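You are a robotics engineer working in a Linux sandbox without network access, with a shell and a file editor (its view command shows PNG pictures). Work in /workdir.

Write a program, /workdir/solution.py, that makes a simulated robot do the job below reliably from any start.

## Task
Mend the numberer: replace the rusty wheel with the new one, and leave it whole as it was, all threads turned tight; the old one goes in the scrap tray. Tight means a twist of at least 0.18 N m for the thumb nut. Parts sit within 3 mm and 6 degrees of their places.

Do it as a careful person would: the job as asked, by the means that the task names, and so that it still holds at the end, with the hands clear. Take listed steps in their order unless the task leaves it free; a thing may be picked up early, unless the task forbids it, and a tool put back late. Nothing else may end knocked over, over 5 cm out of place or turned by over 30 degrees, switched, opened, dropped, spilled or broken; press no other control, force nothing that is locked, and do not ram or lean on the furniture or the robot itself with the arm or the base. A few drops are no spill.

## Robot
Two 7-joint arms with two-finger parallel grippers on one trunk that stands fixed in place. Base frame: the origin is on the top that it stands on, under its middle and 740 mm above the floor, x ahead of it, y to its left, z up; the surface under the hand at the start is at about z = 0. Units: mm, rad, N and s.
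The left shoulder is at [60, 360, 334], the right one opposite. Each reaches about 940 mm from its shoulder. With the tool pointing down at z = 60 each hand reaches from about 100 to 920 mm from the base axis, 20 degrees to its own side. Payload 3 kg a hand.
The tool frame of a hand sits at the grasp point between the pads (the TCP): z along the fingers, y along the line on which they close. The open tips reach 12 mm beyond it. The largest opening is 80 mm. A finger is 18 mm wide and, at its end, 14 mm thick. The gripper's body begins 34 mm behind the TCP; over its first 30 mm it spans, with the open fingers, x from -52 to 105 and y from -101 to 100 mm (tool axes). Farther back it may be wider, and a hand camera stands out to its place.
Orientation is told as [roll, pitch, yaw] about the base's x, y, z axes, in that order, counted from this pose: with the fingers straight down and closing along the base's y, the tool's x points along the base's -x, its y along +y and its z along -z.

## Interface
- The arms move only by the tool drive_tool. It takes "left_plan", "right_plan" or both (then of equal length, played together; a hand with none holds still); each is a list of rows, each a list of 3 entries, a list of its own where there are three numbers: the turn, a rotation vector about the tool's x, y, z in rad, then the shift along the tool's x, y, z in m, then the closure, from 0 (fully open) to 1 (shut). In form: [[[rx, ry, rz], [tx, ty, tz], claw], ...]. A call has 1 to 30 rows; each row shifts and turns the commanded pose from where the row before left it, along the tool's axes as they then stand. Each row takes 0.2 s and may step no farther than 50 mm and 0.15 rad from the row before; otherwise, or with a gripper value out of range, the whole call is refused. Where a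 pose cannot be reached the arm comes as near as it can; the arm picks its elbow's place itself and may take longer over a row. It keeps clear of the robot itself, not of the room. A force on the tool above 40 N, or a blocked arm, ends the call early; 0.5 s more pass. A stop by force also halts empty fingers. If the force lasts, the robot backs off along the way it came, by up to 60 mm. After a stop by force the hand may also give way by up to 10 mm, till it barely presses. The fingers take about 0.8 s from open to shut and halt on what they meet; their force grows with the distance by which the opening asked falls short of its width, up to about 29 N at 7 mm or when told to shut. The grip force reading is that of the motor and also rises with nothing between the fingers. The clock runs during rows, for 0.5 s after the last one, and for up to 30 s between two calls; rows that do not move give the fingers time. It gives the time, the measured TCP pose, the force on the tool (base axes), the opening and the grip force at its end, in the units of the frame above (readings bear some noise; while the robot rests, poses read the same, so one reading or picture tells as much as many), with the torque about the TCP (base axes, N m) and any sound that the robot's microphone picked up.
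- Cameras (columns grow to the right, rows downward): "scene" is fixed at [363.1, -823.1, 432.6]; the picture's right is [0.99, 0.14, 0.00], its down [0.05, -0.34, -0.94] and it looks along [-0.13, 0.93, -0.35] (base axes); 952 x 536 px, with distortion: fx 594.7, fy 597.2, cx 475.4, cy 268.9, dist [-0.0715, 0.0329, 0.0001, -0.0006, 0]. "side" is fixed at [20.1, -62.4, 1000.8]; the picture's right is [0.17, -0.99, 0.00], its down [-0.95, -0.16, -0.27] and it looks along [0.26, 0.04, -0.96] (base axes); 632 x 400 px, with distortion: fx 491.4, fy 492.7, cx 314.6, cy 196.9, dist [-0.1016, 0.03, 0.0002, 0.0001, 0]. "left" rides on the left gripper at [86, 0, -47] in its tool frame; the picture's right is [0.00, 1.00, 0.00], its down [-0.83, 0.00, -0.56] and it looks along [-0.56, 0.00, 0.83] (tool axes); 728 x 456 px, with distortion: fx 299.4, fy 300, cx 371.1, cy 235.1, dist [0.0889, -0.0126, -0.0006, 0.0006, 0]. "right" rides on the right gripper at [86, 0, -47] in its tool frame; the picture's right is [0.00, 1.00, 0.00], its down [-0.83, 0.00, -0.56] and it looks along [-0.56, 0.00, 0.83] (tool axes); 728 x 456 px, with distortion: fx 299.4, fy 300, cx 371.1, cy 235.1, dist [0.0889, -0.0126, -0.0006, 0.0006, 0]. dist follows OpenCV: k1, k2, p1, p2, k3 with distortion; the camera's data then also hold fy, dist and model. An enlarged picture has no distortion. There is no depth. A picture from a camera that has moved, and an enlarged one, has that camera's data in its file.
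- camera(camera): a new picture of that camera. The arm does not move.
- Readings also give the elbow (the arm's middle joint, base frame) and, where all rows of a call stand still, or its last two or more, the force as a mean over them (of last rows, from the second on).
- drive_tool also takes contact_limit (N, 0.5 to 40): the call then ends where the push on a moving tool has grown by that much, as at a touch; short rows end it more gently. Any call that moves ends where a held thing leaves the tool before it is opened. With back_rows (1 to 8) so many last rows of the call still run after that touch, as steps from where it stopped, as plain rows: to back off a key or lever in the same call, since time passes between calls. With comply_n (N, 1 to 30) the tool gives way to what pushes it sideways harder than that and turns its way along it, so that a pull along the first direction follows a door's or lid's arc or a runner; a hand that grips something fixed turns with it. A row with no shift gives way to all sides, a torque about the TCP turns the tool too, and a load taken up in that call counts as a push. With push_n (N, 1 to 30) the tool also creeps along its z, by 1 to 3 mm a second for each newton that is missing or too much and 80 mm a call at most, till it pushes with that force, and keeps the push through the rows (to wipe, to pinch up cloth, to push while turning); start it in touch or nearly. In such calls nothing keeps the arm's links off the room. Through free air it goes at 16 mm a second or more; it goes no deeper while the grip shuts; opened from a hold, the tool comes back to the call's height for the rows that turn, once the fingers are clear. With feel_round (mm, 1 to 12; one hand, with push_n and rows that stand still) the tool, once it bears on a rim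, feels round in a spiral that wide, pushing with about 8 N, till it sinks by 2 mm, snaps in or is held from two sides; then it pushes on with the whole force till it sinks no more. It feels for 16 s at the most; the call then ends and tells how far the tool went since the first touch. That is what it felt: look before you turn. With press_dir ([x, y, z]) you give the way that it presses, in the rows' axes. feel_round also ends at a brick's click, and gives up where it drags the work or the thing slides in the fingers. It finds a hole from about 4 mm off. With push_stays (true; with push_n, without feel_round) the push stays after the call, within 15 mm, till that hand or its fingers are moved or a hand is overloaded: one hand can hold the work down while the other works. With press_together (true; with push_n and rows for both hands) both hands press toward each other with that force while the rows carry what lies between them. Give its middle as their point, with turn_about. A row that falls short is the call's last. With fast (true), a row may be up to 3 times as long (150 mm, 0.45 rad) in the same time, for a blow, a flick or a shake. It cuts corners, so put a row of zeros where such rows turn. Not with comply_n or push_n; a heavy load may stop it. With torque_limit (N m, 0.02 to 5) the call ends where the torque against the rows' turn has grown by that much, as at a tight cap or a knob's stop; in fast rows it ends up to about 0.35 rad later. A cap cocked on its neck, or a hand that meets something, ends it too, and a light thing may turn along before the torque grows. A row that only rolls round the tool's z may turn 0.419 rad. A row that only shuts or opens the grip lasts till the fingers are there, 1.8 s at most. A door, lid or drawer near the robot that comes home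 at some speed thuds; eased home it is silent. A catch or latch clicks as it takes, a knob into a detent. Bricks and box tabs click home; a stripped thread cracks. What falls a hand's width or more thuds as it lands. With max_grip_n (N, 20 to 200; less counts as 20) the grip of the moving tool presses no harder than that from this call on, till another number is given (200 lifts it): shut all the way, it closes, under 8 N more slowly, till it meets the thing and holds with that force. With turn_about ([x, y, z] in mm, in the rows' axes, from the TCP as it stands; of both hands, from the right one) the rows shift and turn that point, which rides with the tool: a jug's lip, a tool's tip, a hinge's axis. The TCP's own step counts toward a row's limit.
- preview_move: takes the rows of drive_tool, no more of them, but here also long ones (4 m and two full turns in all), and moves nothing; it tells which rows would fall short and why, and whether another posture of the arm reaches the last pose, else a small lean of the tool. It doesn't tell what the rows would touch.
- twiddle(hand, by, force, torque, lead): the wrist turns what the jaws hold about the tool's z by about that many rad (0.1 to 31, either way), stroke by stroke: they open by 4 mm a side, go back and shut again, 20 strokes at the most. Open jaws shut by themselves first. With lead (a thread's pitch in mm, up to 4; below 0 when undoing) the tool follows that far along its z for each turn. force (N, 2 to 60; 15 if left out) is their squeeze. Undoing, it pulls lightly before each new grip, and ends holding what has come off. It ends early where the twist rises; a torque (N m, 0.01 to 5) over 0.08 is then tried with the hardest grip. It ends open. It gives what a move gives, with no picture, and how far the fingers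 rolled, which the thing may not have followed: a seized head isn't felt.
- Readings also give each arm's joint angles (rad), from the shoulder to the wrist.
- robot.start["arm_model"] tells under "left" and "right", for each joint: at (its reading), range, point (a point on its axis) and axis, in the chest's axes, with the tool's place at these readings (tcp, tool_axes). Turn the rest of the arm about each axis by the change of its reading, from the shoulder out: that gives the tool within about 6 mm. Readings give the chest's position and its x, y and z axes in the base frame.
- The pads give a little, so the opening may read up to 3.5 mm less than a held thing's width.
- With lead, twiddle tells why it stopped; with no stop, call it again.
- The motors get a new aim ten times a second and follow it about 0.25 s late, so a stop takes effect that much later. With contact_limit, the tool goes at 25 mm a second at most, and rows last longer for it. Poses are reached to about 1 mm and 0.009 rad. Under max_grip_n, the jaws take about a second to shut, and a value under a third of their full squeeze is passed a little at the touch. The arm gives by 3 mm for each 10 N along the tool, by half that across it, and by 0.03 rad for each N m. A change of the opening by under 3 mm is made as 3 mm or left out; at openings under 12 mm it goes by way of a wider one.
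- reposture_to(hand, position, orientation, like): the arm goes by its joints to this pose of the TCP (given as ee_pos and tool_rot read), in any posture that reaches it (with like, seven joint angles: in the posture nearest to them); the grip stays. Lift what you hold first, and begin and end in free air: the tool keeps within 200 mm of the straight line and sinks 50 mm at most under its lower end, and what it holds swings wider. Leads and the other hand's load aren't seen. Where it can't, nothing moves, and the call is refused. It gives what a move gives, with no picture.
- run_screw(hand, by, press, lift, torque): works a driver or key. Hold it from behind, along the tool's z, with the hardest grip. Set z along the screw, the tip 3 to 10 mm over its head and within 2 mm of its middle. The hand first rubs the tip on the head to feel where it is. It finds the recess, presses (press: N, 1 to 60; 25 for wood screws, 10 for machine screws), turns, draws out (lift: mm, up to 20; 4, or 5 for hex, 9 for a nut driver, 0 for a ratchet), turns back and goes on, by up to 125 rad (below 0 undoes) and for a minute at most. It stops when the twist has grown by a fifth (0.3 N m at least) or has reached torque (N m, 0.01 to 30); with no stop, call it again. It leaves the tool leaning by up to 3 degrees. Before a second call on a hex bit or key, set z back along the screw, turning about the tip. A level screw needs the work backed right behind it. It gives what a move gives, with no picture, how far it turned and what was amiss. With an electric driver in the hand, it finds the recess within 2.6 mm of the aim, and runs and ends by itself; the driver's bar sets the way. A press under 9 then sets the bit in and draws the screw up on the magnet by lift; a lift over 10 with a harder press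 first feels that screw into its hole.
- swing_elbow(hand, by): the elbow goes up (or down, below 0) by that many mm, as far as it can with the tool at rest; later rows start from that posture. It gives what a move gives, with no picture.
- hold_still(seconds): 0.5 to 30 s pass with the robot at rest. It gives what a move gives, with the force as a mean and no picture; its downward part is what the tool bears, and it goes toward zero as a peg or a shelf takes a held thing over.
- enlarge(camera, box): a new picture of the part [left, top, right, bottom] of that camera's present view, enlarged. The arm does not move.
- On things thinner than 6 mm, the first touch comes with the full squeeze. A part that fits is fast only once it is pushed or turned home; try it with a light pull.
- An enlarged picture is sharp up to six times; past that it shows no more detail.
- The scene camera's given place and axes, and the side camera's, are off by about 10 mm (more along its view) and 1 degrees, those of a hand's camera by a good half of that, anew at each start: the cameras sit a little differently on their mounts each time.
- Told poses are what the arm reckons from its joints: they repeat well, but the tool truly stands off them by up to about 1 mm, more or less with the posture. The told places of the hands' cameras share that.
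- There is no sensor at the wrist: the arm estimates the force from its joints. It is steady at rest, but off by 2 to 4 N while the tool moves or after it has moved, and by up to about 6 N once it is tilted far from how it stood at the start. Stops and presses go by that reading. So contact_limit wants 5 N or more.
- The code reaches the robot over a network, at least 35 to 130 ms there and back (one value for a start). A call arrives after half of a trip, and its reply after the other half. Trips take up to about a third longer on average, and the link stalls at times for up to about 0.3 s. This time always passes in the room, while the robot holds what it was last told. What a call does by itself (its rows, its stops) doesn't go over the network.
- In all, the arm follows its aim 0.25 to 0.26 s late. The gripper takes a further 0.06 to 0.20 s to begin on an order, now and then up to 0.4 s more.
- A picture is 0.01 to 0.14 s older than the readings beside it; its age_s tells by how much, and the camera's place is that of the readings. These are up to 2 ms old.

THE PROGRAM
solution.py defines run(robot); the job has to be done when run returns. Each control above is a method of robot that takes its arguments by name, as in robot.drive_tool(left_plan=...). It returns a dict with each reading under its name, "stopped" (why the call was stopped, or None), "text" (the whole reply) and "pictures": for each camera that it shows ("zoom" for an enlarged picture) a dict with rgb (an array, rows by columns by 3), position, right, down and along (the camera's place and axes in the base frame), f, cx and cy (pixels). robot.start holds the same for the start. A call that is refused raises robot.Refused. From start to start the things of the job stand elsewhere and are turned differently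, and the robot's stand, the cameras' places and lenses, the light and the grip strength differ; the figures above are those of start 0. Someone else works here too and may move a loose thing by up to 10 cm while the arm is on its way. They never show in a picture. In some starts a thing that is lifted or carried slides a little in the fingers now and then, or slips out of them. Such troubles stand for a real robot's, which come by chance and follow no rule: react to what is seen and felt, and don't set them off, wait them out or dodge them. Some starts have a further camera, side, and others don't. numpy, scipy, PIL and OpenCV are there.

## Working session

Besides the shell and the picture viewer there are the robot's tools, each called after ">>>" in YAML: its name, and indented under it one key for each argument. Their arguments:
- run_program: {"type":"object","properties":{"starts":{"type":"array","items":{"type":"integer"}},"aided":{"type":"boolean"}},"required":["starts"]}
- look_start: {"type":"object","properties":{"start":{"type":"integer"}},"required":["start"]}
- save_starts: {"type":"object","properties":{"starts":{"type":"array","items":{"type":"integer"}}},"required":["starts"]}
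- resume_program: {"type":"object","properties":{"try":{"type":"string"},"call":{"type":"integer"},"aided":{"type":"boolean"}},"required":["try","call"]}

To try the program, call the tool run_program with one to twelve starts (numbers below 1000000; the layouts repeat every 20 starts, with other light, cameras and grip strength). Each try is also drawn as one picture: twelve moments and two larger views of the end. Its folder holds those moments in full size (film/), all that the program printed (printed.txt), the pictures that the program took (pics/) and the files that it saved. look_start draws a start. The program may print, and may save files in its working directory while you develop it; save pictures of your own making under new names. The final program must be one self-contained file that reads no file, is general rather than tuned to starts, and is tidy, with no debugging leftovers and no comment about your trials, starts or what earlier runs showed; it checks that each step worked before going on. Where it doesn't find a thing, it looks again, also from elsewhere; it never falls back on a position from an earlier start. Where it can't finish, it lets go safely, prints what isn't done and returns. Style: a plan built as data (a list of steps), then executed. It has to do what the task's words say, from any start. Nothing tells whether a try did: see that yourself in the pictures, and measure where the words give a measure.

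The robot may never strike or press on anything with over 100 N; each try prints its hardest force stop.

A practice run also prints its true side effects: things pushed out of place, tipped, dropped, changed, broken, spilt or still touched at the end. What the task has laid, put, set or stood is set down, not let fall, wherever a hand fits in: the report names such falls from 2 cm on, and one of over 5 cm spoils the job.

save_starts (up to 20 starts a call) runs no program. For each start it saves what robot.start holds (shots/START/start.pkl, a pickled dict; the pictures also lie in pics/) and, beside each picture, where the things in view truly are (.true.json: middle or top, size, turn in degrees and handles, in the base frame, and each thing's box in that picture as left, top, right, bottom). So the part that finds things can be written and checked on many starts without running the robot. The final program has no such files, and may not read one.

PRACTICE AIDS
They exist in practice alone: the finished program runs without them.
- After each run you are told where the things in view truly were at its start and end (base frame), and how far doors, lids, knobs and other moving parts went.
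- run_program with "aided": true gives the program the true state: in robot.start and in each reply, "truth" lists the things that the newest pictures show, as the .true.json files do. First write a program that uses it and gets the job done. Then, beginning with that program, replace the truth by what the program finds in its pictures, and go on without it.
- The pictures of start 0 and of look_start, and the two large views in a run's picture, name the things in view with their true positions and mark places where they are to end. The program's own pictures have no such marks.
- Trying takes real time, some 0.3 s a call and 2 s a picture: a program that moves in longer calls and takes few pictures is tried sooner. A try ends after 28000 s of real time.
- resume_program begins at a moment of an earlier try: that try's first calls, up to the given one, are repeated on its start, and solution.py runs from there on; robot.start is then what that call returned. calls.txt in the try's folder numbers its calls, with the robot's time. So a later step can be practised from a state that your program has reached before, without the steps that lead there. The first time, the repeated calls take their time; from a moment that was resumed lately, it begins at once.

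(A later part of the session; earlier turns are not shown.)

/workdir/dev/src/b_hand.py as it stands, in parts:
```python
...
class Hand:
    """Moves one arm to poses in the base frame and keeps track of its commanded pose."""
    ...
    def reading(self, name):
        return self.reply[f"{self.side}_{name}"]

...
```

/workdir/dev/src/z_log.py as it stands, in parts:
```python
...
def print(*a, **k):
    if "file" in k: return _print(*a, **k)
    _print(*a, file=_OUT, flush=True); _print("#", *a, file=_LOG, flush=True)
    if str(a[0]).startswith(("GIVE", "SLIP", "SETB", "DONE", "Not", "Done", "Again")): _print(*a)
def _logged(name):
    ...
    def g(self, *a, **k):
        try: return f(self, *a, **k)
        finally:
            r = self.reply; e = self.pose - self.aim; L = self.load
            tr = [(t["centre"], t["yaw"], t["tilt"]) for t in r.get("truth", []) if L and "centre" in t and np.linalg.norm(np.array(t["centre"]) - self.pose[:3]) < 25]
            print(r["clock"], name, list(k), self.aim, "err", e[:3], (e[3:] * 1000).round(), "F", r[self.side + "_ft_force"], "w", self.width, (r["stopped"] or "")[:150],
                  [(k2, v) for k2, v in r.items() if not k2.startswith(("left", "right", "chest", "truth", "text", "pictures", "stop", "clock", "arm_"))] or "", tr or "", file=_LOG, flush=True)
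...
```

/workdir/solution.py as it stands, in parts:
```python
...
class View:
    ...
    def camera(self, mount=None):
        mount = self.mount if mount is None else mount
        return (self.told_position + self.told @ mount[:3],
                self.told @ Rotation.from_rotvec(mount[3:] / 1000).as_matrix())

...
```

```bash
cd /workdir/runs; grep -v "pic " 023_start2/out.txt | cut -c1-150 | sed 's/  */ /g' | tail -n +8 | head -100; sed -n 1,3p 023_start2/calls.txt | cut -c1-300
```

```text
 read_stack True
STEP locate ('new wheel', 'lost', '') 33.5
 find_tray [235.66 200.87 0. -0. 0. 1.07]
 fit [ 289.89 -204.69 0.07 -0. 0. 0. ] 0.94 from [ 291. -207. 0. 0.]
STEP lay_aside ('thumb nut', 'seated', '') 41.9
STEP locate ('thumb nut', 'seated', '') 41.9
STEP lift_off ('thumb nut', 'seated', '') 41.9
STEP twirl 52.3
 twirl it has come off its thread and is still held
STEP park ('thumb nut', 'held', '') 237.1
 in_hand True [ 0.62 -0.04 0.91 0. -0.05 0. ] 
 fit [239.37 -79.7 0.29 0. 0. -0.01] 0.64 from [240. -80. 0. 0.]
STEP lay_aside ('bridge', 'seated', '') 245.3
STEP locate ('bridge', 'seated', '') 245.3
STEP lift_off ('bridge', 'seated', '') 245.3
STEP park ('bridge', 'held', '') 255.8
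 in_hand True [ 0. 0.31 -0.29 0. -0.29 0. ] 
 fit [218.82 19.66 0.09 0. -0. 0. ] 0.89 from [219. 19.98 0. 0. ]
STEP lay_aside ('wheel 5', 'seated', '') 264.2
STEP locate ('wheel 5', 'seated', '') 264.2
STEP lift_off ('wheel 5', 'seated', '') 264.2
STEP park ('wheel 5', 'held', '') 278.5
 in_hand True [-0.36 0.44 0.97 -1.03 0.56 0.37] 
 fit [ 400.02 -199.49 0.07 0. 0. -3.14] 0.87 from [ 400. -200. 0. -3.14]
STEP lay_aside ('wheel 4', 'seated', '') 286.8
STEP locate ('wheel 4', 'seated', '') 286.8
STEP lift_off ('wheel 4', 'seated', '') 286.8
STEP park ('wheel 4', 'held', '') 298.9
 in_hand True [-0.81 -0.02 0.6 -0.89 0.48 0.32] 
 fit [ 179.97 -159.72 0.07 0. 0. -2.51] 0.89 from [ 180. -160. 0. -2.51]
STEP scrap ('wheel 3', 'seated', '') 309.5
STEP locate ('wheel 3', 'seated', '') 309.5
STEP lift_off ('wheel 3', 'seated', '') 309.5
Again, as a move was stopped: stopped in row 14 (left hand): the arm was blocked (upper arm on something outside); the commanded pose is now the measu
STEP back_off 326.5
STEP scrap ('wheel 3', 'held', '') 326.5
STEP locate ('wheel 3', 'held', '') 326.5
Again, as a move was stopped: stopped in row 3 (left hand): the arm was blocked (upper arm on something outside); the commanded pose is now the measur
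STEP back_off 328.6
Again, as a move was stopped: stopped in row 4 (left hand): the arm was blocked (upper arm on something outside); the commanded pose is now the measur
STEP back_off 330.8
STEP scrap ('wheel 3', 'held', '') 333.1
STEP locate ('wheel 3', 'held', '') 333.1
Again, as a move was stopped: stopped in row 5 (left hand): the arm was blocked (upper arm on something outside); the commanded pose is now the measur
STEP back_off 335.9
STEP scrap ('wheel 3', 'held', '') 340.7
STEP locate ('wheel 3', 'held', '') 340.7
 find_tray [234.61 200.61 0. 0. 0. 1.08]
 in_hand True [-0.41 -0. 1.02 0.02 -0.01 -0.01] 
 fit [233.75 201.74 4.33 0. -0. -1.94] 0.78 from [234.09 200.89 4. -1.96]
 find_tray [235.7 200.13 0. 0. -0. 1.08]
STEP fit ('new wheel', 'loose', 'unread') 361.8
STEP locate ('new wheel', 'loose', 'unread') 361.8
STEP pick ('new wheel', 'loose', 'unread') 361.8
 fit [ 289.33 -204.44 0.42 -0. -0. 0. ] 0.92 from [ 289.89 -204.69 0.07 0. ]
STEP park ('new wheel', 'held', 'unread') 373.8
 digits 2 7 [0.46 0.9 ]
 in_hand True [ -0.05 0.13 0.3 -0.22 0.67 107.44] 
 fit [ 280.13 -200.51 0.42 -0. 0. -3.14] 0.93 from [ 280. -200. 0. -3.14]
STEP pick ('new wheel', 'loose', '') 383.0
 fit [ 280.29 -200.23 0.24 0. 0. -3.14] 0.9 from [ 280.13 -200.51 0. -3.14]
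STEP park ('new wheel', 'held', '') 393.9
 in_hand True [ 0.31 0.07 -0.13 0.34 0.25 0. ] 
 fit [ 300.12 -199.6 0.35 0. 0. -3.15] 0.9 from [ 300. -200. 0. -3.14]
STEP pick ('new wheel', 'loose', '') 401.4
 fit [ 300.32 -199.73 0.12 0. 0. -3.14] 0.9 from [ 300.12 -199.6 0. -3.15]
 in_hand True [-0.84 0.26 0.7 -0.95 0.51 0.34] 
STEP slip_on ('new wheel', 'held', '') 415.3
 slip_on True
 fit [335.05 -75.67 54.13 -0. 0. -3.1 ] 0.86 from [335.22 -75.08 54. -3.14]
STEP fit ('wheel 4', 'loose', '') 428.3
STEP locate ('wheel 4', 'loose', '') 428.3
STEP pick ('wheel 4', 'loose', '') 428.3
 fit [ 180.03 -159.89 0.1 0. -0. -2.51] 0.93 from [ 179.97 -159.72 0. -2.51]
 in_hand True [-0.55 0.2 0.29 -0.54 0.29 0.19] 
STEP slip_on ('wheel 4', 'held', '') 442.9
 slip_on True
 fit [335.44 -75.1 66.51 0. -0. -3.14] 0.88 from [335.22 -75.08 66. -3.14]
STEP fit ('wheel 5', 'loose', '') 454.4
STEP locate ('wheel 5', 'loose', '') 454.4
STEP pick ('wheel 5', 'loose', '') 454.4
 fit [ 400.23 -199.53 0.14 0. 0. -3.14] 0.92 from [ 400.02 -199.49 0. -3.14]
 in_hand True [-0.83 0.53 0.26 -0.67 0.36 0.24] 
STEP slip_on ('wheel 5', 'held', '') 467.6
 slip_on True
 fit [334.97 -75.38 78.48 0. -0. -3.14] 0.88 from [335.22 -75.08 78. -3.14]
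STEP fit ('bridge', 'loose', '') 477.8
STEP locate ('bridge', 'loose', '') 477.8
STEP pick ('bridge', 'loose', '') 477.8
 fit [218.92 19.54 0.05 0. -0. -0. ] 0.89 from [218.82 19.66 0. 0. ]
 in_hand True [-0.05 0.18 0.15 0. -0.29 0. ] 
STEP slip_on ('bridge', 'held', '') 493.2
 slip_on True
 fit [335.03 -75.02 91.27 0. 0. 0. ] 0.94 from [335.22 -75.08 91. 0. ]
STEP fit ('thumb nut', 'loose', '') 502.3
STEP locate ('thumb nut', 'loose', '') 502.3
STEP pick ('thumb nut', 'loose', '') 502.3
 fit [239.74 -80.03 0.27 0. 0. -0.01] 0.65 from [239.37 -79.7 0. -0.01]
 in_hand True [ 0.2 -0.15 0.28 0. -0.06 0. ] 
STEP slip_on ('thumb nut', 'held', '') 514.6
1 3.5 s drive_tool
2 4.6 s drive_tool
3 4.7 s preview_move
```

```bash
cd /workdir/runs/023_start2; grep -n -E " (28[0-9]|29[0-9]|30[0-9]|31[0-9]|32[0-9])\.[0-9] s" calls.txt | cut -d: -f2 | tr '\n' ';' | cut -c1-1200; ls film; cat /workdir/dev/kin.py | head -40
cd /workdir/dev/src; python - <<'E'
s=open('z_log.py').read()
s=s.replace('''"w", self.width,''','''"w", self.width, "E", np.round(r[self.side + "_elbow"]), "Q", np.array(self.joints),''')
open('z_log.py','w').write(s)
E
cat > x_elbow.py <<'E'
def run(robot):
    h = Hand(robot, "left"); print("DONE", h.pose, h.reading("elbow"), h.joints)
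    r = robot.camera(camera="scene"); cv2.imwrite("scene.png", r["pictures"]["scene"]["rgb"][..., ::-1])
    r = robot.swing_elbow(hand="left", by=300); print("DONE", r["left_elbow"], r["left_joint angles"], r["left_ee_pos"], r["stopped"], r["text"][:300])
E
cat a_core.py b_hand.py x_elbow.py z_log.py > /workdir/solution.py
```

```text
93 281.3 s drive_tool;94 282.4 s drive_tool;95 284.4 s drive_tool;96 285.6 s drive_tool;97 286.8 s drive_tool;98 286.8 s enlarge;99 287.9 s drive_tool;100 288.0 s preview_move;101 290.4 s drive_tool;102 291.6 s drive_tool;103 294.2 s drive_tool;104 296.0 s drive_tool;105 298.0 s drive_tool;106 298.9 s drive_tool;107 299.0 s enlarge;108 299.5 s preview_move;109 299.7 s preview_move;110 299.9 s preview_move;111 300.1 s preview_move;112 300.1 s preview_move;113 300.3 s preview_move;114 304.0 s drive_tool;115 304.9 s drive_tool;116 307.1 s drive_tool;117 308.3 s drive_tool;118 309.5 s drive_tool;119 309.6 s enlarge;120 310.7 s drive_tool;121 310.8 s preview_move;122 313.4 s drive_tool;123 314.6 s drive_tool;124 317.2 s drive_tool;125 319.1 s drive_tool;126 321.2 s drive_tool;127 322.0 s drive_tool;128 322.1 s preview_move;129 326.5 s drive_tool;130 326.6 s preview_move;131 328.6 s drive_tool;132 328.7 s preview_move;
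00_0s.png
01_18s.png
02_30s.png
03_48s.png
04_233s.png
05_260s.png
06_307s.png
07_344s.png
08_406s.png
09_476s.png
10_584s.png
11_705s.png
import numpy as np, pickle
from scipy.spatial.transform import Rotation as Rot
from scipy.optimize import least_squares
S=pickle.load(open('/workdir/shots/0/start.pkl','rb'))
R0=np.diag([-1.,1,-1])
def ori(yaw,lean): return Rot.from_euler('xyz',[0,lean,yaw]).as_matrix()@R0
def fk(side,q):
    m=S['arm_model'][side]; R=np.eye(3); t=np.zeros(3); pts=[]
    for i in range(7):
        p=np.array(m['point'][i]); pts.append(R@p+t+[0,0,334])
        a=np.array(m['axis'][i]); a/=np.linalg.norm(a)
        Q=Rot.from_rotvec(a*(q[i]-m['at'][i])).as_matrix()
        t=R@(p-Q@p)+t; R=R@Q
    return R@np.array(m['tcp'])+t+[0,0,334], R@np.array(m['tool_axes']).T, pts
def ik(side,p,R,q0):
    lo,hi=np.array(S['arm_model'][side]['range']).T
    def f(q):
        P,Q,pts=fk(side,q)
        return np.r_[P-p,200*Rot.from_matrix(R.T@Q).as_rotvec(),0.3*q[2]]
    r=least_squares(f,np.clip(q0,lo+1e-3,hi-1e-3),bounds=(lo,hi))
    return r.x,np.linalg.norm(r.fun[:6]),np.minimum(r.x-lo,hi-r.x)
if __name__=='__main__':
    np.set_printoptions(precision=2,suppress=True,linewidth=200)
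    for side in ('right','left'):
      for P in ([285,-75],[385,-25],[235,25]):
        for yaw in (-54,-18,18,54,126,162,198,234):
            best=None
            for q7 in (-2.5,0,1.5):
                q0=np.array([.9,0,0,2.5,0,.7,q7])
                out=[ik(side,np.array(P+[z]),ori(np.radians(yaw),.63),q0) for z in (69,150)]
                s=sum(o[1] for o in out)-min(o[2].min() for o in out)
                if best is None or s<best[0]: best=(s,out)
            o=best[1]
            print(side,P,yaw,'err %.1f %.1f'%(o[0][1],o[1][1]),'margin %.2f j%d'%(min(x[2].min() for x in o),o[0][2].argmin()+1),o[0][0])
```

```bash
cd /workdir/dev; cat build.sh; wc -l src/*; cat src/a_core.py src/b_hand.py
```

```text
#!/bin/sh
cd /workdir/dev/src; cat a_core.py b_hand.py c_room.py d_vision.py d_eyes.py e_job.py "$@" > /workdir/solution.py; python -m py_compile /workdir/solution.py && wc -l /workdir/solution.py
   98 src/a_core.py
  107 src/b_hand.py
  217 src/c_room.py
  270 src/d_eyes.py
   41 src/d_true_eyes.py
  189 src/d_vision.py
  456 src/e_job.py
  180 src/e_job0.py
    4 src/x_elbow.py
    9 src/x_glyph.py
    7 src/x_survey.py
   62 src/z_log.py
 1640 total
"""Mend the numberer: swap its rusty wheel for the new one and scrap the old one.

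The left hand does the work and the looking. A pose is (x, y, z, roll, lean, yaw) in mm and rad.
A hand's frame is upright when the fingers point down: they close along y, the camera is at -x.
A part's frame lies on its underside, in the middle of the hole that goes on the spindle.
"""
import contextlib
import math
import re
from dataclasses import dataclass

import cv2
import numpy as np
from scipy.optimize import least_squares
from scipy.spatial.transform import Rotation

TURN = 2 * math.pi
FLAT = TURN / 10                     # from one digit of a wheel to the next
TOOL = np.diag([-1.0, 1.0, -1.0])    # the robot's tool axes in the hand's frame


class Setback(Exception):
    """A step went wrong in a way that another attempt may put right."""


class Slipped(Setback):
    """The held part has left the fingers."""


class GiveUp(Exception):
    """The job cannot be finished."""


# ---------------------------------------------------------------- geometry

def pose(x=0.0, y=0.0, z=0.0, roll=0.0, lean=0.0, yaw=0.0):
    return np.array([x, y, z, roll, lean, yaw], float)


def matrix(p):
    m = np.eye(4)
    m[:3, :3] = Rotation.from_euler("xyz", p[3:]).as_matrix()
    m[:3, 3] = p[:3]
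    return m


def wrap(angle, period=TURN):
    return (angle + period / 2) % period - period / 2


def vector(m, near_yaw=0.0):
    p = np.r_[m[:3, 3], Rotation.from_matrix(m[:3, :3]).as_euler("xyz")]
    p[5] = near_yaw + wrap(p[5] - near_yaw)
    return p


def chain(a, b, near_yaw=0.0):
    """Pose b, which is given in frame a, in a's own parent frame."""
    return vector(matrix(a) @ matrix(b), near_yaw)


def inverse(p):
    return vector(np.linalg.inv(matrix(p)))


def carry(p, points):
    m = matrix(p)
    return np.asarray(points, float) @ m[:3, :3].T + m[:3, 3]


def at_height(p, z):
    return np.r_[p[:2], z, p[3:]]


def raised(p, dz):
    return at_height(p, p[2] + dz)


def apart(a, b):
    return float(np.linalg.norm(np.asarray(a)[:2] - np.asarray(b)[:2]))


def tilt(p):
    return math.acos(np.clip(matrix(p)[2, 2], -1, 1))


def between(start, goals, step, turn):
    """Evenly spaced poses from start through the goals, without start itself."""
    way = []
    for goal in goals:
        change = goal - start
        n = max(1, math.ceil(np.linalg.norm(change[:3]) / step),
                math.ceil(np.linalg.norm(change[3:]) / turn))
        way += [start + change * (i + 1) / n for i in range(n)]
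        start = goal
    return way


# ---------------------------------------------------------------- the hands

class Hand:
    """Moves one arm to poses in the base frame and keeps track of its commanded pose."""

    def __init__(self, robot, side):
        self.robot, self.side, self.reply = robot, side, robot.start
        self.aim = pose()
        self.aim = self.pose
        self.opening = 80.0
        self.load = None

    def reading(self, name):
        return self.reply[f"{self.side}_{name}"]

    @property
    def width(self):
        return self.reading("width")

    @property
    def pose(self):
        """The measured pose, its yaw wound up as far as the commanded one."""
        p = np.r_[self.reading("ee_pos"), self.reading("tool_rot")].astype(float)
        p[5] = self.aim[5] + wrap(p[5] - self.aim[5])
        return p

    @property
    def joints(self):
        return list(self.reading("joint angles"))

    def rows(self, way):
        rows, before = [], matrix(self.aim)
        for p in way:
            step = np.linalg.inv(before) @ matrix(p)
            turn = TOOL @ Rotation.from_matrix(step[:3, :3]).as_rotvec()
            rows.append([turn.tolist(), (TOOL @ step[:3, 3] / 1000).tolist(), 1 - self.opening / 80])
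            before = matrix(p)
        return {f"{self.side}_plan": rows}

    def reaches(self, *goals):
        way = between(self.aim, goals, 400, 0.5)
        told = self.robot.preview_move(**self.rows(way))
        return not told.get(f"{self.side} hand would fall short")

    def drive(self, way, **options):
        """Play the way, and return why it was stopped, if it was."""
        for i in range(0, len(way), 30):
            piece, start = way[i:i + 30], self.aim
            self.reply = self.robot.drive_tool(**self.rows(piece), **options)
            stop, self.aim = self.reply["stopped"], piece[-1]
            if stop:
                line = np.array([start] + between(start, piece, 0.1, 0.002))
                self.aim = line[np.linalg.norm(line[:, :3] - self.pose[:3], axis=1).argmin()]
                if "row's line" not in stop:
                    self.aim = self.pose
            if self.load and self.width < self.load.kind.width - 8:
                raise Slipped(f"the {self.load.name} has left the fingers")
            if stop:
                return stop
        return None

    def move(self, *goals, step=30):
        stop = self.drive(between(self.aim, goals, step, 0.13))
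        if stop:
            raise Setback(f"a move was stopped: {stop}")
        off = self.pose - self.aim
        if np.linalg.norm(off[:3]) > 4 or np.linalg.norm(off[3:]) > 0.04:
            self.aim = self.pose
            raise Setback("the arm fell short of a pose")

    def lower(self, z, force=7):
        """Go straight down to z or to a touch, and return the height reached."""
        self.drive(between(self.aim, [at_height(self.aim, z)], 2, 0.13), contact_limit=force)
        return self.pose[2]

    def feel(self, radius):
        """Feel round on a rim for the way down, and return the height reached."""
        down = TOOL @ matrix(self.aim)[:3, :3].T @ [0, 0, -1.0]
        self.drive([self.aim] * 2, push_n=8, feel_round=radius, press_dir=down.tolist())
        self.aim = self.pose
        return self.aim[2]

    def jaws(self, opening):
        self.opening = opening
        self.drive([self.aim] * 2)
        return self.width

    def twiddle(self, **options):
        wrist = self.joints[6]
        self.reply = self.robot.twiddle(hand=self.side, **options)
        self.aim = self.aim + pose(yaw=self.joints[6] - wrist)
        self.aim, self.opening = self.pose, self.width
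        return self.reply["stopped"] or ""

    def reposture(self, goal, joints):
        try:
            self.reply = self.robot.reposture_to(
                hand=self.side, position=goal[:3].tolist(),
                orientation=wrap(goal[3:]).tolist(), like=list(joints))
        except self.robot.Refused:
            return False
        self.aim = goal
        if self.reply["stopped"]:
            self.aim = self.pose
        return True
```

```bash
cd /workdir/dev; cat src/c_room.py src/d_vision.py
```

```text
# ---------------------------------------------------------------- shapes

def polygon(radius, corners, turn=0.0):
    angles = turn + np.arange(corners) * TURN / corners
    return radius * np.c_[np.cos(angles), np.sin(angles)]


def rectangle(x0, x1, y0, y1):
    return np.array([[x0, y0], [x1, y0], [x1, y1], [x0, y1]], float)


class Solid:
    """A convex prism with circles (x, radius, z) on its top and on its underside."""

    def __init__(self, outline, low, high, top=(), under=(), creases=False, spacing=2.0):
        sides = np.roll(outline, -1, 0) - outline
        lengths = np.linalg.norm(sides, axis=1)
        along = np.c_[sides / lengths[:, None], 0 * lengths]
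        outward = np.cross(along, [0, 0, 1])
        self.normals = np.vstack([[0, 0, -1], [0, 0, 1], outward])
        self.offsets = np.r_[-low, high, (outward[:, :2] * outline).sum(1)]
        self.creases = creases

        def spread(length):
            n = max(1, round(length / spacing))
            return (np.arange(n) + 0.5) / n

        edges = []                   # point, direction, the two faces that meet there
        for i, (corner, side) in enumerate(zip(outline, sides)):
            for face, z in enumerate((low, high)):
                edges += [[*(corner + t * side), z, *along[i], face, i + 2] for t in spread(lengths[i])]
            before = (i - 1) % len(outline)
            edges += [[*corner, low + t * (high - low), 0, 0, 1, before + 2, i + 2] for t in spread(high - low)]
        for face, circles in enumerate((under, top)):
            for x, r, z in circles:
                edges += [[x + r * math.cos(a), r * math.sin(a), z, -math.sin(a), math.cos(a), 0, face, -1]
                          for a in TURN * spread(1.5 * TURN * r)]
        edges = np.array(edges)
        self.points, self.tangents, self.faces = edges[:, :3], edges[:, 3:6], edges[:, 6:].astype(int)

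    def edges(self, eye):
        facing = np.r_[self.normals @ eye > self.offsets, False][self.faces]
        shown = facing.any(1) if self.creases else facing[:, 0] != facing[:, 1]
        return self.points[shown], self.tangents[shown]

    def hides(self, points, eye):
        room = self.offsets - points @ self.normals.T
        rate = (eye - points) @ self.normals.T
        share = room / np.where(np.abs(rate) < 1e-9, 1e-9, rate)
        enter = np.where(rate < 0, share, 0).max(1)
        leave = np.where(rate >= 0, share, 1).min(1)
        return (leave - np.maximum(enter, 0)) * np.linalg.norm(eye - points, axis=1) > 0.5


def block(low, high, margin=0.0):
    """A box that serves only to hide what lies behind it."""
    (x0, y0, z0), (x1, y1, z1) = np.subtract(low, margin), np.add(high, margin)
    return Solid(rectangle(x0, x1, y0, y1), z0, z1, spacing=1000)


def box_points(low, high, spacing=12):
    """Points on the faces of a box."""
    axes = [np.linspace(a, b, 1 + math.ceil((b - a) / spacing)) for a, b in zip(low, high)]
    grid = np.stack(np.meshgrid(*axes), -1).reshape(-1, 3)
    return grid[((grid == low) | (grid == high)).any(1)]


def box_distance(place, low, high, points):
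    m = matrix(place)
    local = (points - m[:3, 3]) @ m[:3, :3]
    outside = np.maximum(low - local, local - high)
    return np.linalg.norm(np.maximum(outside, 0), axis=-1) + np.minimum(outside.max(-1), 0)


# ---------------------------------------------------------------- the parts and the room

WHEEL_COUNT = 5
WHEEL_HEIGHT = 12.0
BASE_TOP = 17.5
STACK_FOOT = 30.0
BRIDGE_SEAT = 91.0
NUT_SEAT = 100.0
THREAD_START = 108.6                 # where the nut rests before it is turned
STUD_TIP = 111.0
POST = 46.0                          # from the spindle to the bridge's other support
PITCH = 1.25
TRAY_FLOOR = 4.0
LEAFLET_SLOPE = math.pi / 3
LEAFLET_SIZE = (310.0, 424.0)
LEAN = 0.66                          # lets the palm pass beside the stud


def grip(yaw, lean=0.0, x=0.0, z=0.0):
    """The hand's pose in a part's frame, with the finger tips just above z."""
    height = z + 1.1 + 12 * math.cos(lean) + 9 * abs(math.sin(lean))
    return chain(pose(x, yaw=yaw), pose(4.5 * lean, z=height, lean=lean))


@dataclass(eq=False)
class Kind:
    shape: list
    low: tuple                       # corners of the bounding box
    high: tuple
    yaws: np.ndarray                 # the turns in which it looks different
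    width: float                     # between the pads
    opening: float
    grips: list
    seat_grips: list                 # those that suit the work on the spindle

    @property
    def middle(self):
        return np.add(self.low, self.high) / 2


LEANS = (0.0, 0.2, 0.4, LEAN, -0.25)
BRIDGE_OUTLINE = rectangle(-17.9, 59.8, -14.9, 14.9)
NUT_OUTLINE = polygon(14.95, 24)
WHEEL = Kind([Solid(polygon(24.0, 10, FLAT / 2), 0.4, 8.45,
                    top=[(0, 11.0, 12.0), (0, 6.4, 12.0)], under=[(0, 6.4, 0.0)])],
             (-24, -24, 0), (24, 24, 12), np.arange(4) * FLAT / 4, 44.6, 58,
             [grip((k + 0.5) * FLAT, lean) for lean in LEANS for k in range(10)], [grip(1.5 * FLAT, LEAN)])
BRIDGE = Kind([Solid(BRIDGE_OUTLINE, 0, 9, creases=True,
                     top=[(0, 4.5, 9.0), (POST, 4.5, 9.0)], under=[(0, 4.5, 0.0), (POST, 4.5, 0.0)])],
              (-18, -15, 0), (60, 15, 9), np.arange(36) * math.pi / 36, 29.6, 44,
              [grip(yaw, lean, x) for lean in LEANS for x in (21, 4, 38) for yaw in (0, math.pi)], [grip(0, x=21)])
NUT = Kind([Solid(NUT_OUTLINE, 6.3, 15.8, top=[(0, 4.3, 17.0)], under=[(0, 4.3, 0.0)])],
           (-15, -15, 0), (15, 15, 17), np.zeros(1), 28.8, 44,
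           [grip(k * TURN / 12, lean, z=4) for lean in LEANS for k in range(12)],
           [grip(k * TURN / 12, z=4) for k in range(12)])
BASE_SHAPE = [Solid(rectangle(-39.7, 74.7, -49.7, 49.7), 3.7, BASE_TOP, spacing=4)]
NUMBERER_SHAPE = BASE_SHAPE + [Solid(BRIDGE_OUTLINE, BRIDGE_SEAT, NUT_SEAT),
                               Solid(NUT_OUTLINE, NUT_SEAT + 6.3, NUT_SEAT + 15.8)]
TRAY_SHAPE = [Solid(rectangle(-68.5, 68.5, -53.5, 53.5), 0, 32, spacing=6)]


@dataclass(eq=False)
class Part:
    name: str
    kind: Kind
    seat: np.ndarray                 # its place in the numberer's frame
    state: str = "seated"            # seated, askew (on the spindle), held, loose, lost or scrapped
    pose: np.ndarray = None          # in the base frame, when last seen
    held: np.ndarray = None          # in the hand's frame
    rusty: bool = False
    unread: bool = False             # it is not known which digit faces where

    def turned(self, place, angle):
        """That pose, turned about the upright line through the part's middle."""
        middle = carry(place, self.kind.middle)
        return chain(pose(*middle, yaw=angle), place - pose(*middle), place[5])


HAND_BODY = np.vstack([box_points(*corners) for corners in (
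    ((-19, -101, 34), (19, 101, 50), 12),        # palm
    ((-27, -102, 50), (27, 102, 105), 20),
    ((28, -17, 34), (52, 17, 82), 12),           # block opposite the camera
    ((-101, -20, 40), (-80, 20, 60), 12),        # camera
    ((-110, -20, 60), (-72, 20, 85), 14),
    ((-72, -8, 62), (-27, 8, 95), 14),
    ((-70, -70, 105), (70, 70, 165), 30),        # wrist
    ((-100, -100, 185), (100, 100, 300), 50))])


def finger_boxes(opening):
    return [((-half, y, low), (half, y + thick, high))
            for half, thick, low, high in ((9, 14, -12, 10), (11, 26, 10, 34))
            for y in (opening / 2, -opening / 2 - thick)]


def hand_points(opening, load=None):
    points = [HAND_BODY] + [box_points(low, high, 9) for low, high in finger_boxes(opening)]
    if load:
        points.append(carry(load.held, box_points(load.kind.low, load.kind.high)))
    return np.vstack(points)


class Room:
    """Where things stand, and how much room that leaves the hand."""

    def __init__(self, parts):
        self.parts = parts
        self.numberer = self.tray = self.leaflet = None

    def home(self, part):
        return chain(self.numberer, part.seat)

    def place_numberer(self, place):
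        self.numberer = place
        for part in self.parts:
            if part.state == "seated":
                part.pose = self.home(part)

    def boxes(self, without=()):
        boxes = [(p.pose, p.kind.low, p.kind.high) for p in self.parts
                 if p.state not in ("held", "lost") and p.pose is not None and p not in without]
        if self.numberer is not None:
            boxes += [(self.numberer, (-40, -68, 0), (75, 68, 5)),
                      (self.numberer, (-40, -50, 0), (75, 50, BASE_TOP)),
                      (self.numberer, (-26, -26, 0), (58, 26, STACK_FOOT)),
                      (self.numberer, (-6, -6, 0), (6, 6, STUD_TIP)),
                      (self.numberer, (POST - 6, -6, 0), (POST + 6, 6, 103))]
        if self.tray is not None and "tray" not in without:
            boxes += [(self.tray, (-70, y - 3, 0), (70, y + 3, 32)) for y in (-52, 52)]
            boxes += [(self.tray, (x - 3, -55, 0), (x + 3, 55, 32)) for x in (-67, 67)]
            boxes.append((self.tray, (-70, -55, 0), (70, 55, TRAY_FLOOR)))
        if self.leaflet is not None:
            boxes.append(self.leaflet)
        return boxes

    def clearance(self, points, without=()):
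        """The least distance from the points (the last axis but one) to anything in the room."""
        return np.min([box_distance(*box, points).min(-1) for box in self.boxes(without)], axis=0, initial=999)

    def room_along(self, way, body, without=()):
        return float(self.clearance(np.vstack([carry(p, body) for p in way]), without))


# ---------------------------------------------------------------- pictures

TABLE_CELL = 3
TABLE = np.stack(np.meshgrid(np.arange(90.0, 700, TABLE_CELL), np.arange(-480.0, 480, TABLE_CELL), 6.0), -1)[:, :, 0]


class View:
    """An undistorted picture of the hand's camera, with the hand as it stood."""

    def __init__(self, picture, hand_pose, width, mount):
        self.picture, self.rgb = picture, picture["rgb"]
        self.told = np.column_stack([picture[axis] for axis in ("right", "down", "along")])
        self.told_position = np.array(picture["position"], float)
        self.f, self.centre = picture["f"], np.array([picture["cx"], picture["cy"]])
        self.size = np.array(self.rgb.shape[1::-1])
        self.mount = mount           # shift (mm) and turn (mrad) of the camera from its told place
        self.hand_pose, self.width = hand_pose, width
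        self.fingers = ([block(low, high, 2) for low, high in finger_boxes(width)], hand_pose)
        self.smooth = cv2.GaussianBlur(16 * np.sqrt(self.rgb.astype(np.float32) + 8), (0, 0), 1.0)
        gx, gy = (cv2.Sobel(self.smooth, -1, *order, scale=1 / 8) for order in ((1, 0), (0, 1)))
        xx, yy, xy = ((a * b).mean(2) for a, b in ((gx, gx), (gy, gy), (gx, gy)))
        self.grain = np.dstack([xx - yy, 2 * xy]) / (xx + yy + 2.0 ** 2)[..., None]
        self.busy = (xx + yy) / (xx + yy + 4.0 ** 2)

    def silhouette(self, mask):
        """The same view, showing nothing but the mask."""
        rgb = np.dstack([mask.astype(np.uint8) * 200] * 3)
        return View({**self.picture, "rgb": rgb}, self.hand_pose, self.width, self.mount)

    def camera(self, mount=None):
        mount = self.mount if mount is None else mount
        return (self.told_position + self.told @ mount[:3],
                self.told @ Rotation.from_rotvec(mount[3:] / 1000).as_matrix())

    @property
    def eye(self):
        return self.camera()[0]

    def project(self, points, mount=None):
        eye, axes = self.camera(mount)
        local = (np.asarray(points, float) - eye) @ axes
        return self.centre + self.f * local[..., :2] / np.maximum(local[..., 2:], 1)

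    def rays(self, pixels):
        flat = (np.asarray(pixels, float) - self.centre) / self.f
        return np.concatenate([flat, np.ones_like(flat[..., :1])], -1) @ self.camera()[1].T

    def ground(self, pixels, z=0.0):
        rays = self.rays(pixels)
        return self.eye + rays * (z - self.eye[2]) / np.minimum(rays[..., 2:], -1e-3)

    def scale(self, point):
        """Pixels per mm at that point."""
        return self.f / ((point - self.eye) @ self.camera()[1][:, 2])

    def shows(self, points, others=()):
        """Which points lie in the picture, hidden neither by the fingers nor by the others."""
        pixels = self.project(points)
        shown = ((pixels > 3) & (pixels < self.size - 4)).all(1)
        for shape, place in (self.fingers, *others):
            back = inverse(place)
            local, eye = carry(back, points), carry(back, self.eye)
            for solid in shape:
                shown &= ~solid.hides(local, eye)
        return shown

    def edges(self, shape, place, others=()):
        """The points and directions of the shape's edges that show, in the shape's frame."""
        eye = carry(inverse(place), self.eye)
        points, tangents = map(np.vstack, zip(*(solid.edges(eye) for solid in shape)))
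        shown = self.shows(carry(place, points), [*others, (shape, place)] if shape[1:] else others)
        return points[shown], tangents[shown]

    def trace(self, place, points, tangents):
        """Those edges in the picture: pixels and unit normals."""
        pixels = self.project(carry(place, points))
        along = self.project(carry(place, points + 0.1 * tangents)) - pixels
        along /= np.linalg.norm(along, axis=1, keepdims=True) + 1e-9
        return pixels, along[:, ::-1] * [1, -1]

    def nearest_edges(self, pixels, normals, reach):
        """Where the picture has an edge within reach along each normal, and whether it has one."""
        steps = np.arange(-reach - 1, reach + 2.0)
        across = normals[:, ::-1] * [1, -1]
        profile = np.mean([sample(self.smooth, (pixels + s * across)[:, None] + steps[:, None] * normals[:, None])
                           for s in (-2, 0, 2)], 0)
        slope = np.linalg.norm(profile[:, 2:] - profile[:, :-2], axis=-1)
        steps = steps[1:-1]
        peak = np.zeros_like(slope, bool)
        peak[:, 1:-1] = (slope[:, 1:-1] >= slope[:, :-2]) & (slope[:, 1:-1] > slope[:, 2:])
        best = (peak * np.sqrt(slope) * np.exp(-0.7 * (steps / reach) ** 2)).argmax(1).clip(1, len(steps) - 2)
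        rows = np.arange(len(best))
        a, b, c = (slope[rows, best + k] for k in (-1, 0, 1))
        offset = steps[best] + np.clip((a - c) / np.minimum(2 * (a - 2 * b + c), -1e-6), -1, 1)
        return pixels + offset[:, None] * normals, peak[rows, best] & (b > 5)

    def agreement(self, shape, place, others=()):
        """For each edge point that shows, how well (up to 1) the picture has such an edge."""
        pixels, normals = self.trace(place, *self.edges(shape, place, others))
        if not len(pixels):
            return np.zeros(0)
        found, there = self.nearest_edges(pixels, normals, 3)
        return there * (sample(self.grain, found) * doubled(normals)).sum(1).clip(0)

    def slide(self, shape, place, radius, others=()):
        """Shift the shape level by up to radius, to where it fits best: (score, new place)."""
        points, tangents = self.edges(shape, place, others)
        if len(points) < 12:
            return 0.0, place
        pixels, normals = self.trace(place, points, tangents)
        middle = carry(place, points.mean(0))
        shrink = min(1.0, 1.6 / self.scale(middle))
        reach = int(radius * self.scale(middle) * shrink) + 1
        field = cv2.resize(self.grain, None, fx=shrink, fy=shrink, interpolation=cv2.INTER_AREA)
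        field = np.pad(cv2.GaussianBlur(field, (0, 0), 0.8), ((reach + 1,) * 2, (reach + 1,) * 2, (0, 0)))
        scores = np.zeros((2 * reach + 1,) * 2)
        for (u, v), way in zip(((pixels + 0.5) * shrink).astype(int) + 1, doubled(normals)):
            scores += field[v:v + 2 * reach + 1, u:u + 2 * reach + 1] @ way
        v, u = np.unravel_index(scores.argmax(), scores.shape)
        moved = self.ground(self.project(middle) + (np.array([u, v]) - reach) / shrink, middle[2])
        return scores.max() / len(points), place + pose(*(moved - middle))

    def match(self, shape, guesses, radius, spread, others=()):
        """The shape's best pose near any of the guesses, and the share of its edges seen there."""
        _, place = max((self.slide(shape, guess, radius, others) for guess in guesses), key=lambda fit: fit[0])
        extent = np.ptp(np.vstack([solid.points for solid in shape]), axis=0).max() * self.scale(place[:3])
        reaches = np.rint(np.geomspace(np.clip(0.04 * extent, 5, 16), 3, 5))
        place = settle(place, spread, lambda x: [(self, self.mount, shape, x, others)], [*reaches, 3])
        agreement = self.agreement(shape, place, others)
        return place, agreement.sum() / max(len(agreement), 25)

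    def peaks(self, weights, size, others):
        """Places on the table, best first, where the picture's weights are high over size (mm)."""
        open_table = self.shows(TABLE.reshape(-1, 3), others).reshape(TABLE.shape[:2])
        level = sample(weights.astype(np.float32), self.project(TABLE))[..., 0] * open_table
        level = cv2.GaussianBlur(level, (0, 0), size / 3 / TABLE_CELL)
        top = (level == cv2.dilate(level, np.ones((size // TABLE_CELL,) * 2))) & (level > 0.1)
        return [pose(*TABLE[top][i, :2]) for i in np.argsort(-level[top])]

    def colours(self, points):
        return sample(self.rgb, self.project(points)).astype(float)


def sample(image, pixels):
    flat = pixels.reshape(-1, 1, 2).astype(np.float32)
    values = np.vstack([cv2.remap(image, flat[i:i + 30000], None, cv2.INTER_LINEAR, borderMode=cv2.BORDER_REPLICATE)
                        for i in range(0, len(flat), 30000)])
    return values.reshape(*pixels.shape[:-1], -1)


def doubled(normals):
    """Directions by twice their angle, so that opposite ones are the same."""
    return np.c_[normals[:, 0] ** 2 - normals[:, 1] ** 2, 2 * normals[:, 0] * normals[:, 1]]


def settle(x, spread, sightings, reaches):
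    """Fit the numbers x, known to about spread, so that shapes lie on the edges in pictures.

    sightings(x) lists (view, mount, shape, place, others). The search along the edges narrows
    through reaches, in pixels.
    """
    first, x, spread = np.array(x, float), np.array(x, float), np.array(spread, float)
    for reach in reaches:
        matches = []
        for view, mount, shape, place, others in sightings(x):
            view.mount = mount
            points, tangents = view.edges(shape, place, others)
            pixels, normals = view.trace(place, points, tangents)
            found, there = view.nearest_edges(pixels, normals, reach) if len(points) else (pixels, [])
            matches.append((points[there], found[there], normals[there]))

        def misses(x):
            return np.concatenate([
                ((view.project(carry(place, points), mount) - found) * normals).sum(1)
                for (view, mount, _, place, _), (points, found, normals) in zip(sightings(x), matches)])

        miss = misses(x)
        slopes = np.column_stack([(misses(x + 1e-3 * row) - miss) / 1e-3 for row in np.diag(spread)])
        step = np.zeros(len(x))
        for _ in range(8):
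            weights = 0.25 / (1 + ((miss + slopes @ step) / max(0.8, reach / 4)) ** 2)
            step = np.linalg.solve(slopes.T @ (slopes * weights[:, None]) + np.eye(len(x)),
                                   -slopes.T @ (weights * miss) - (x - first) / spread)
        x += step * spread
    return x
```

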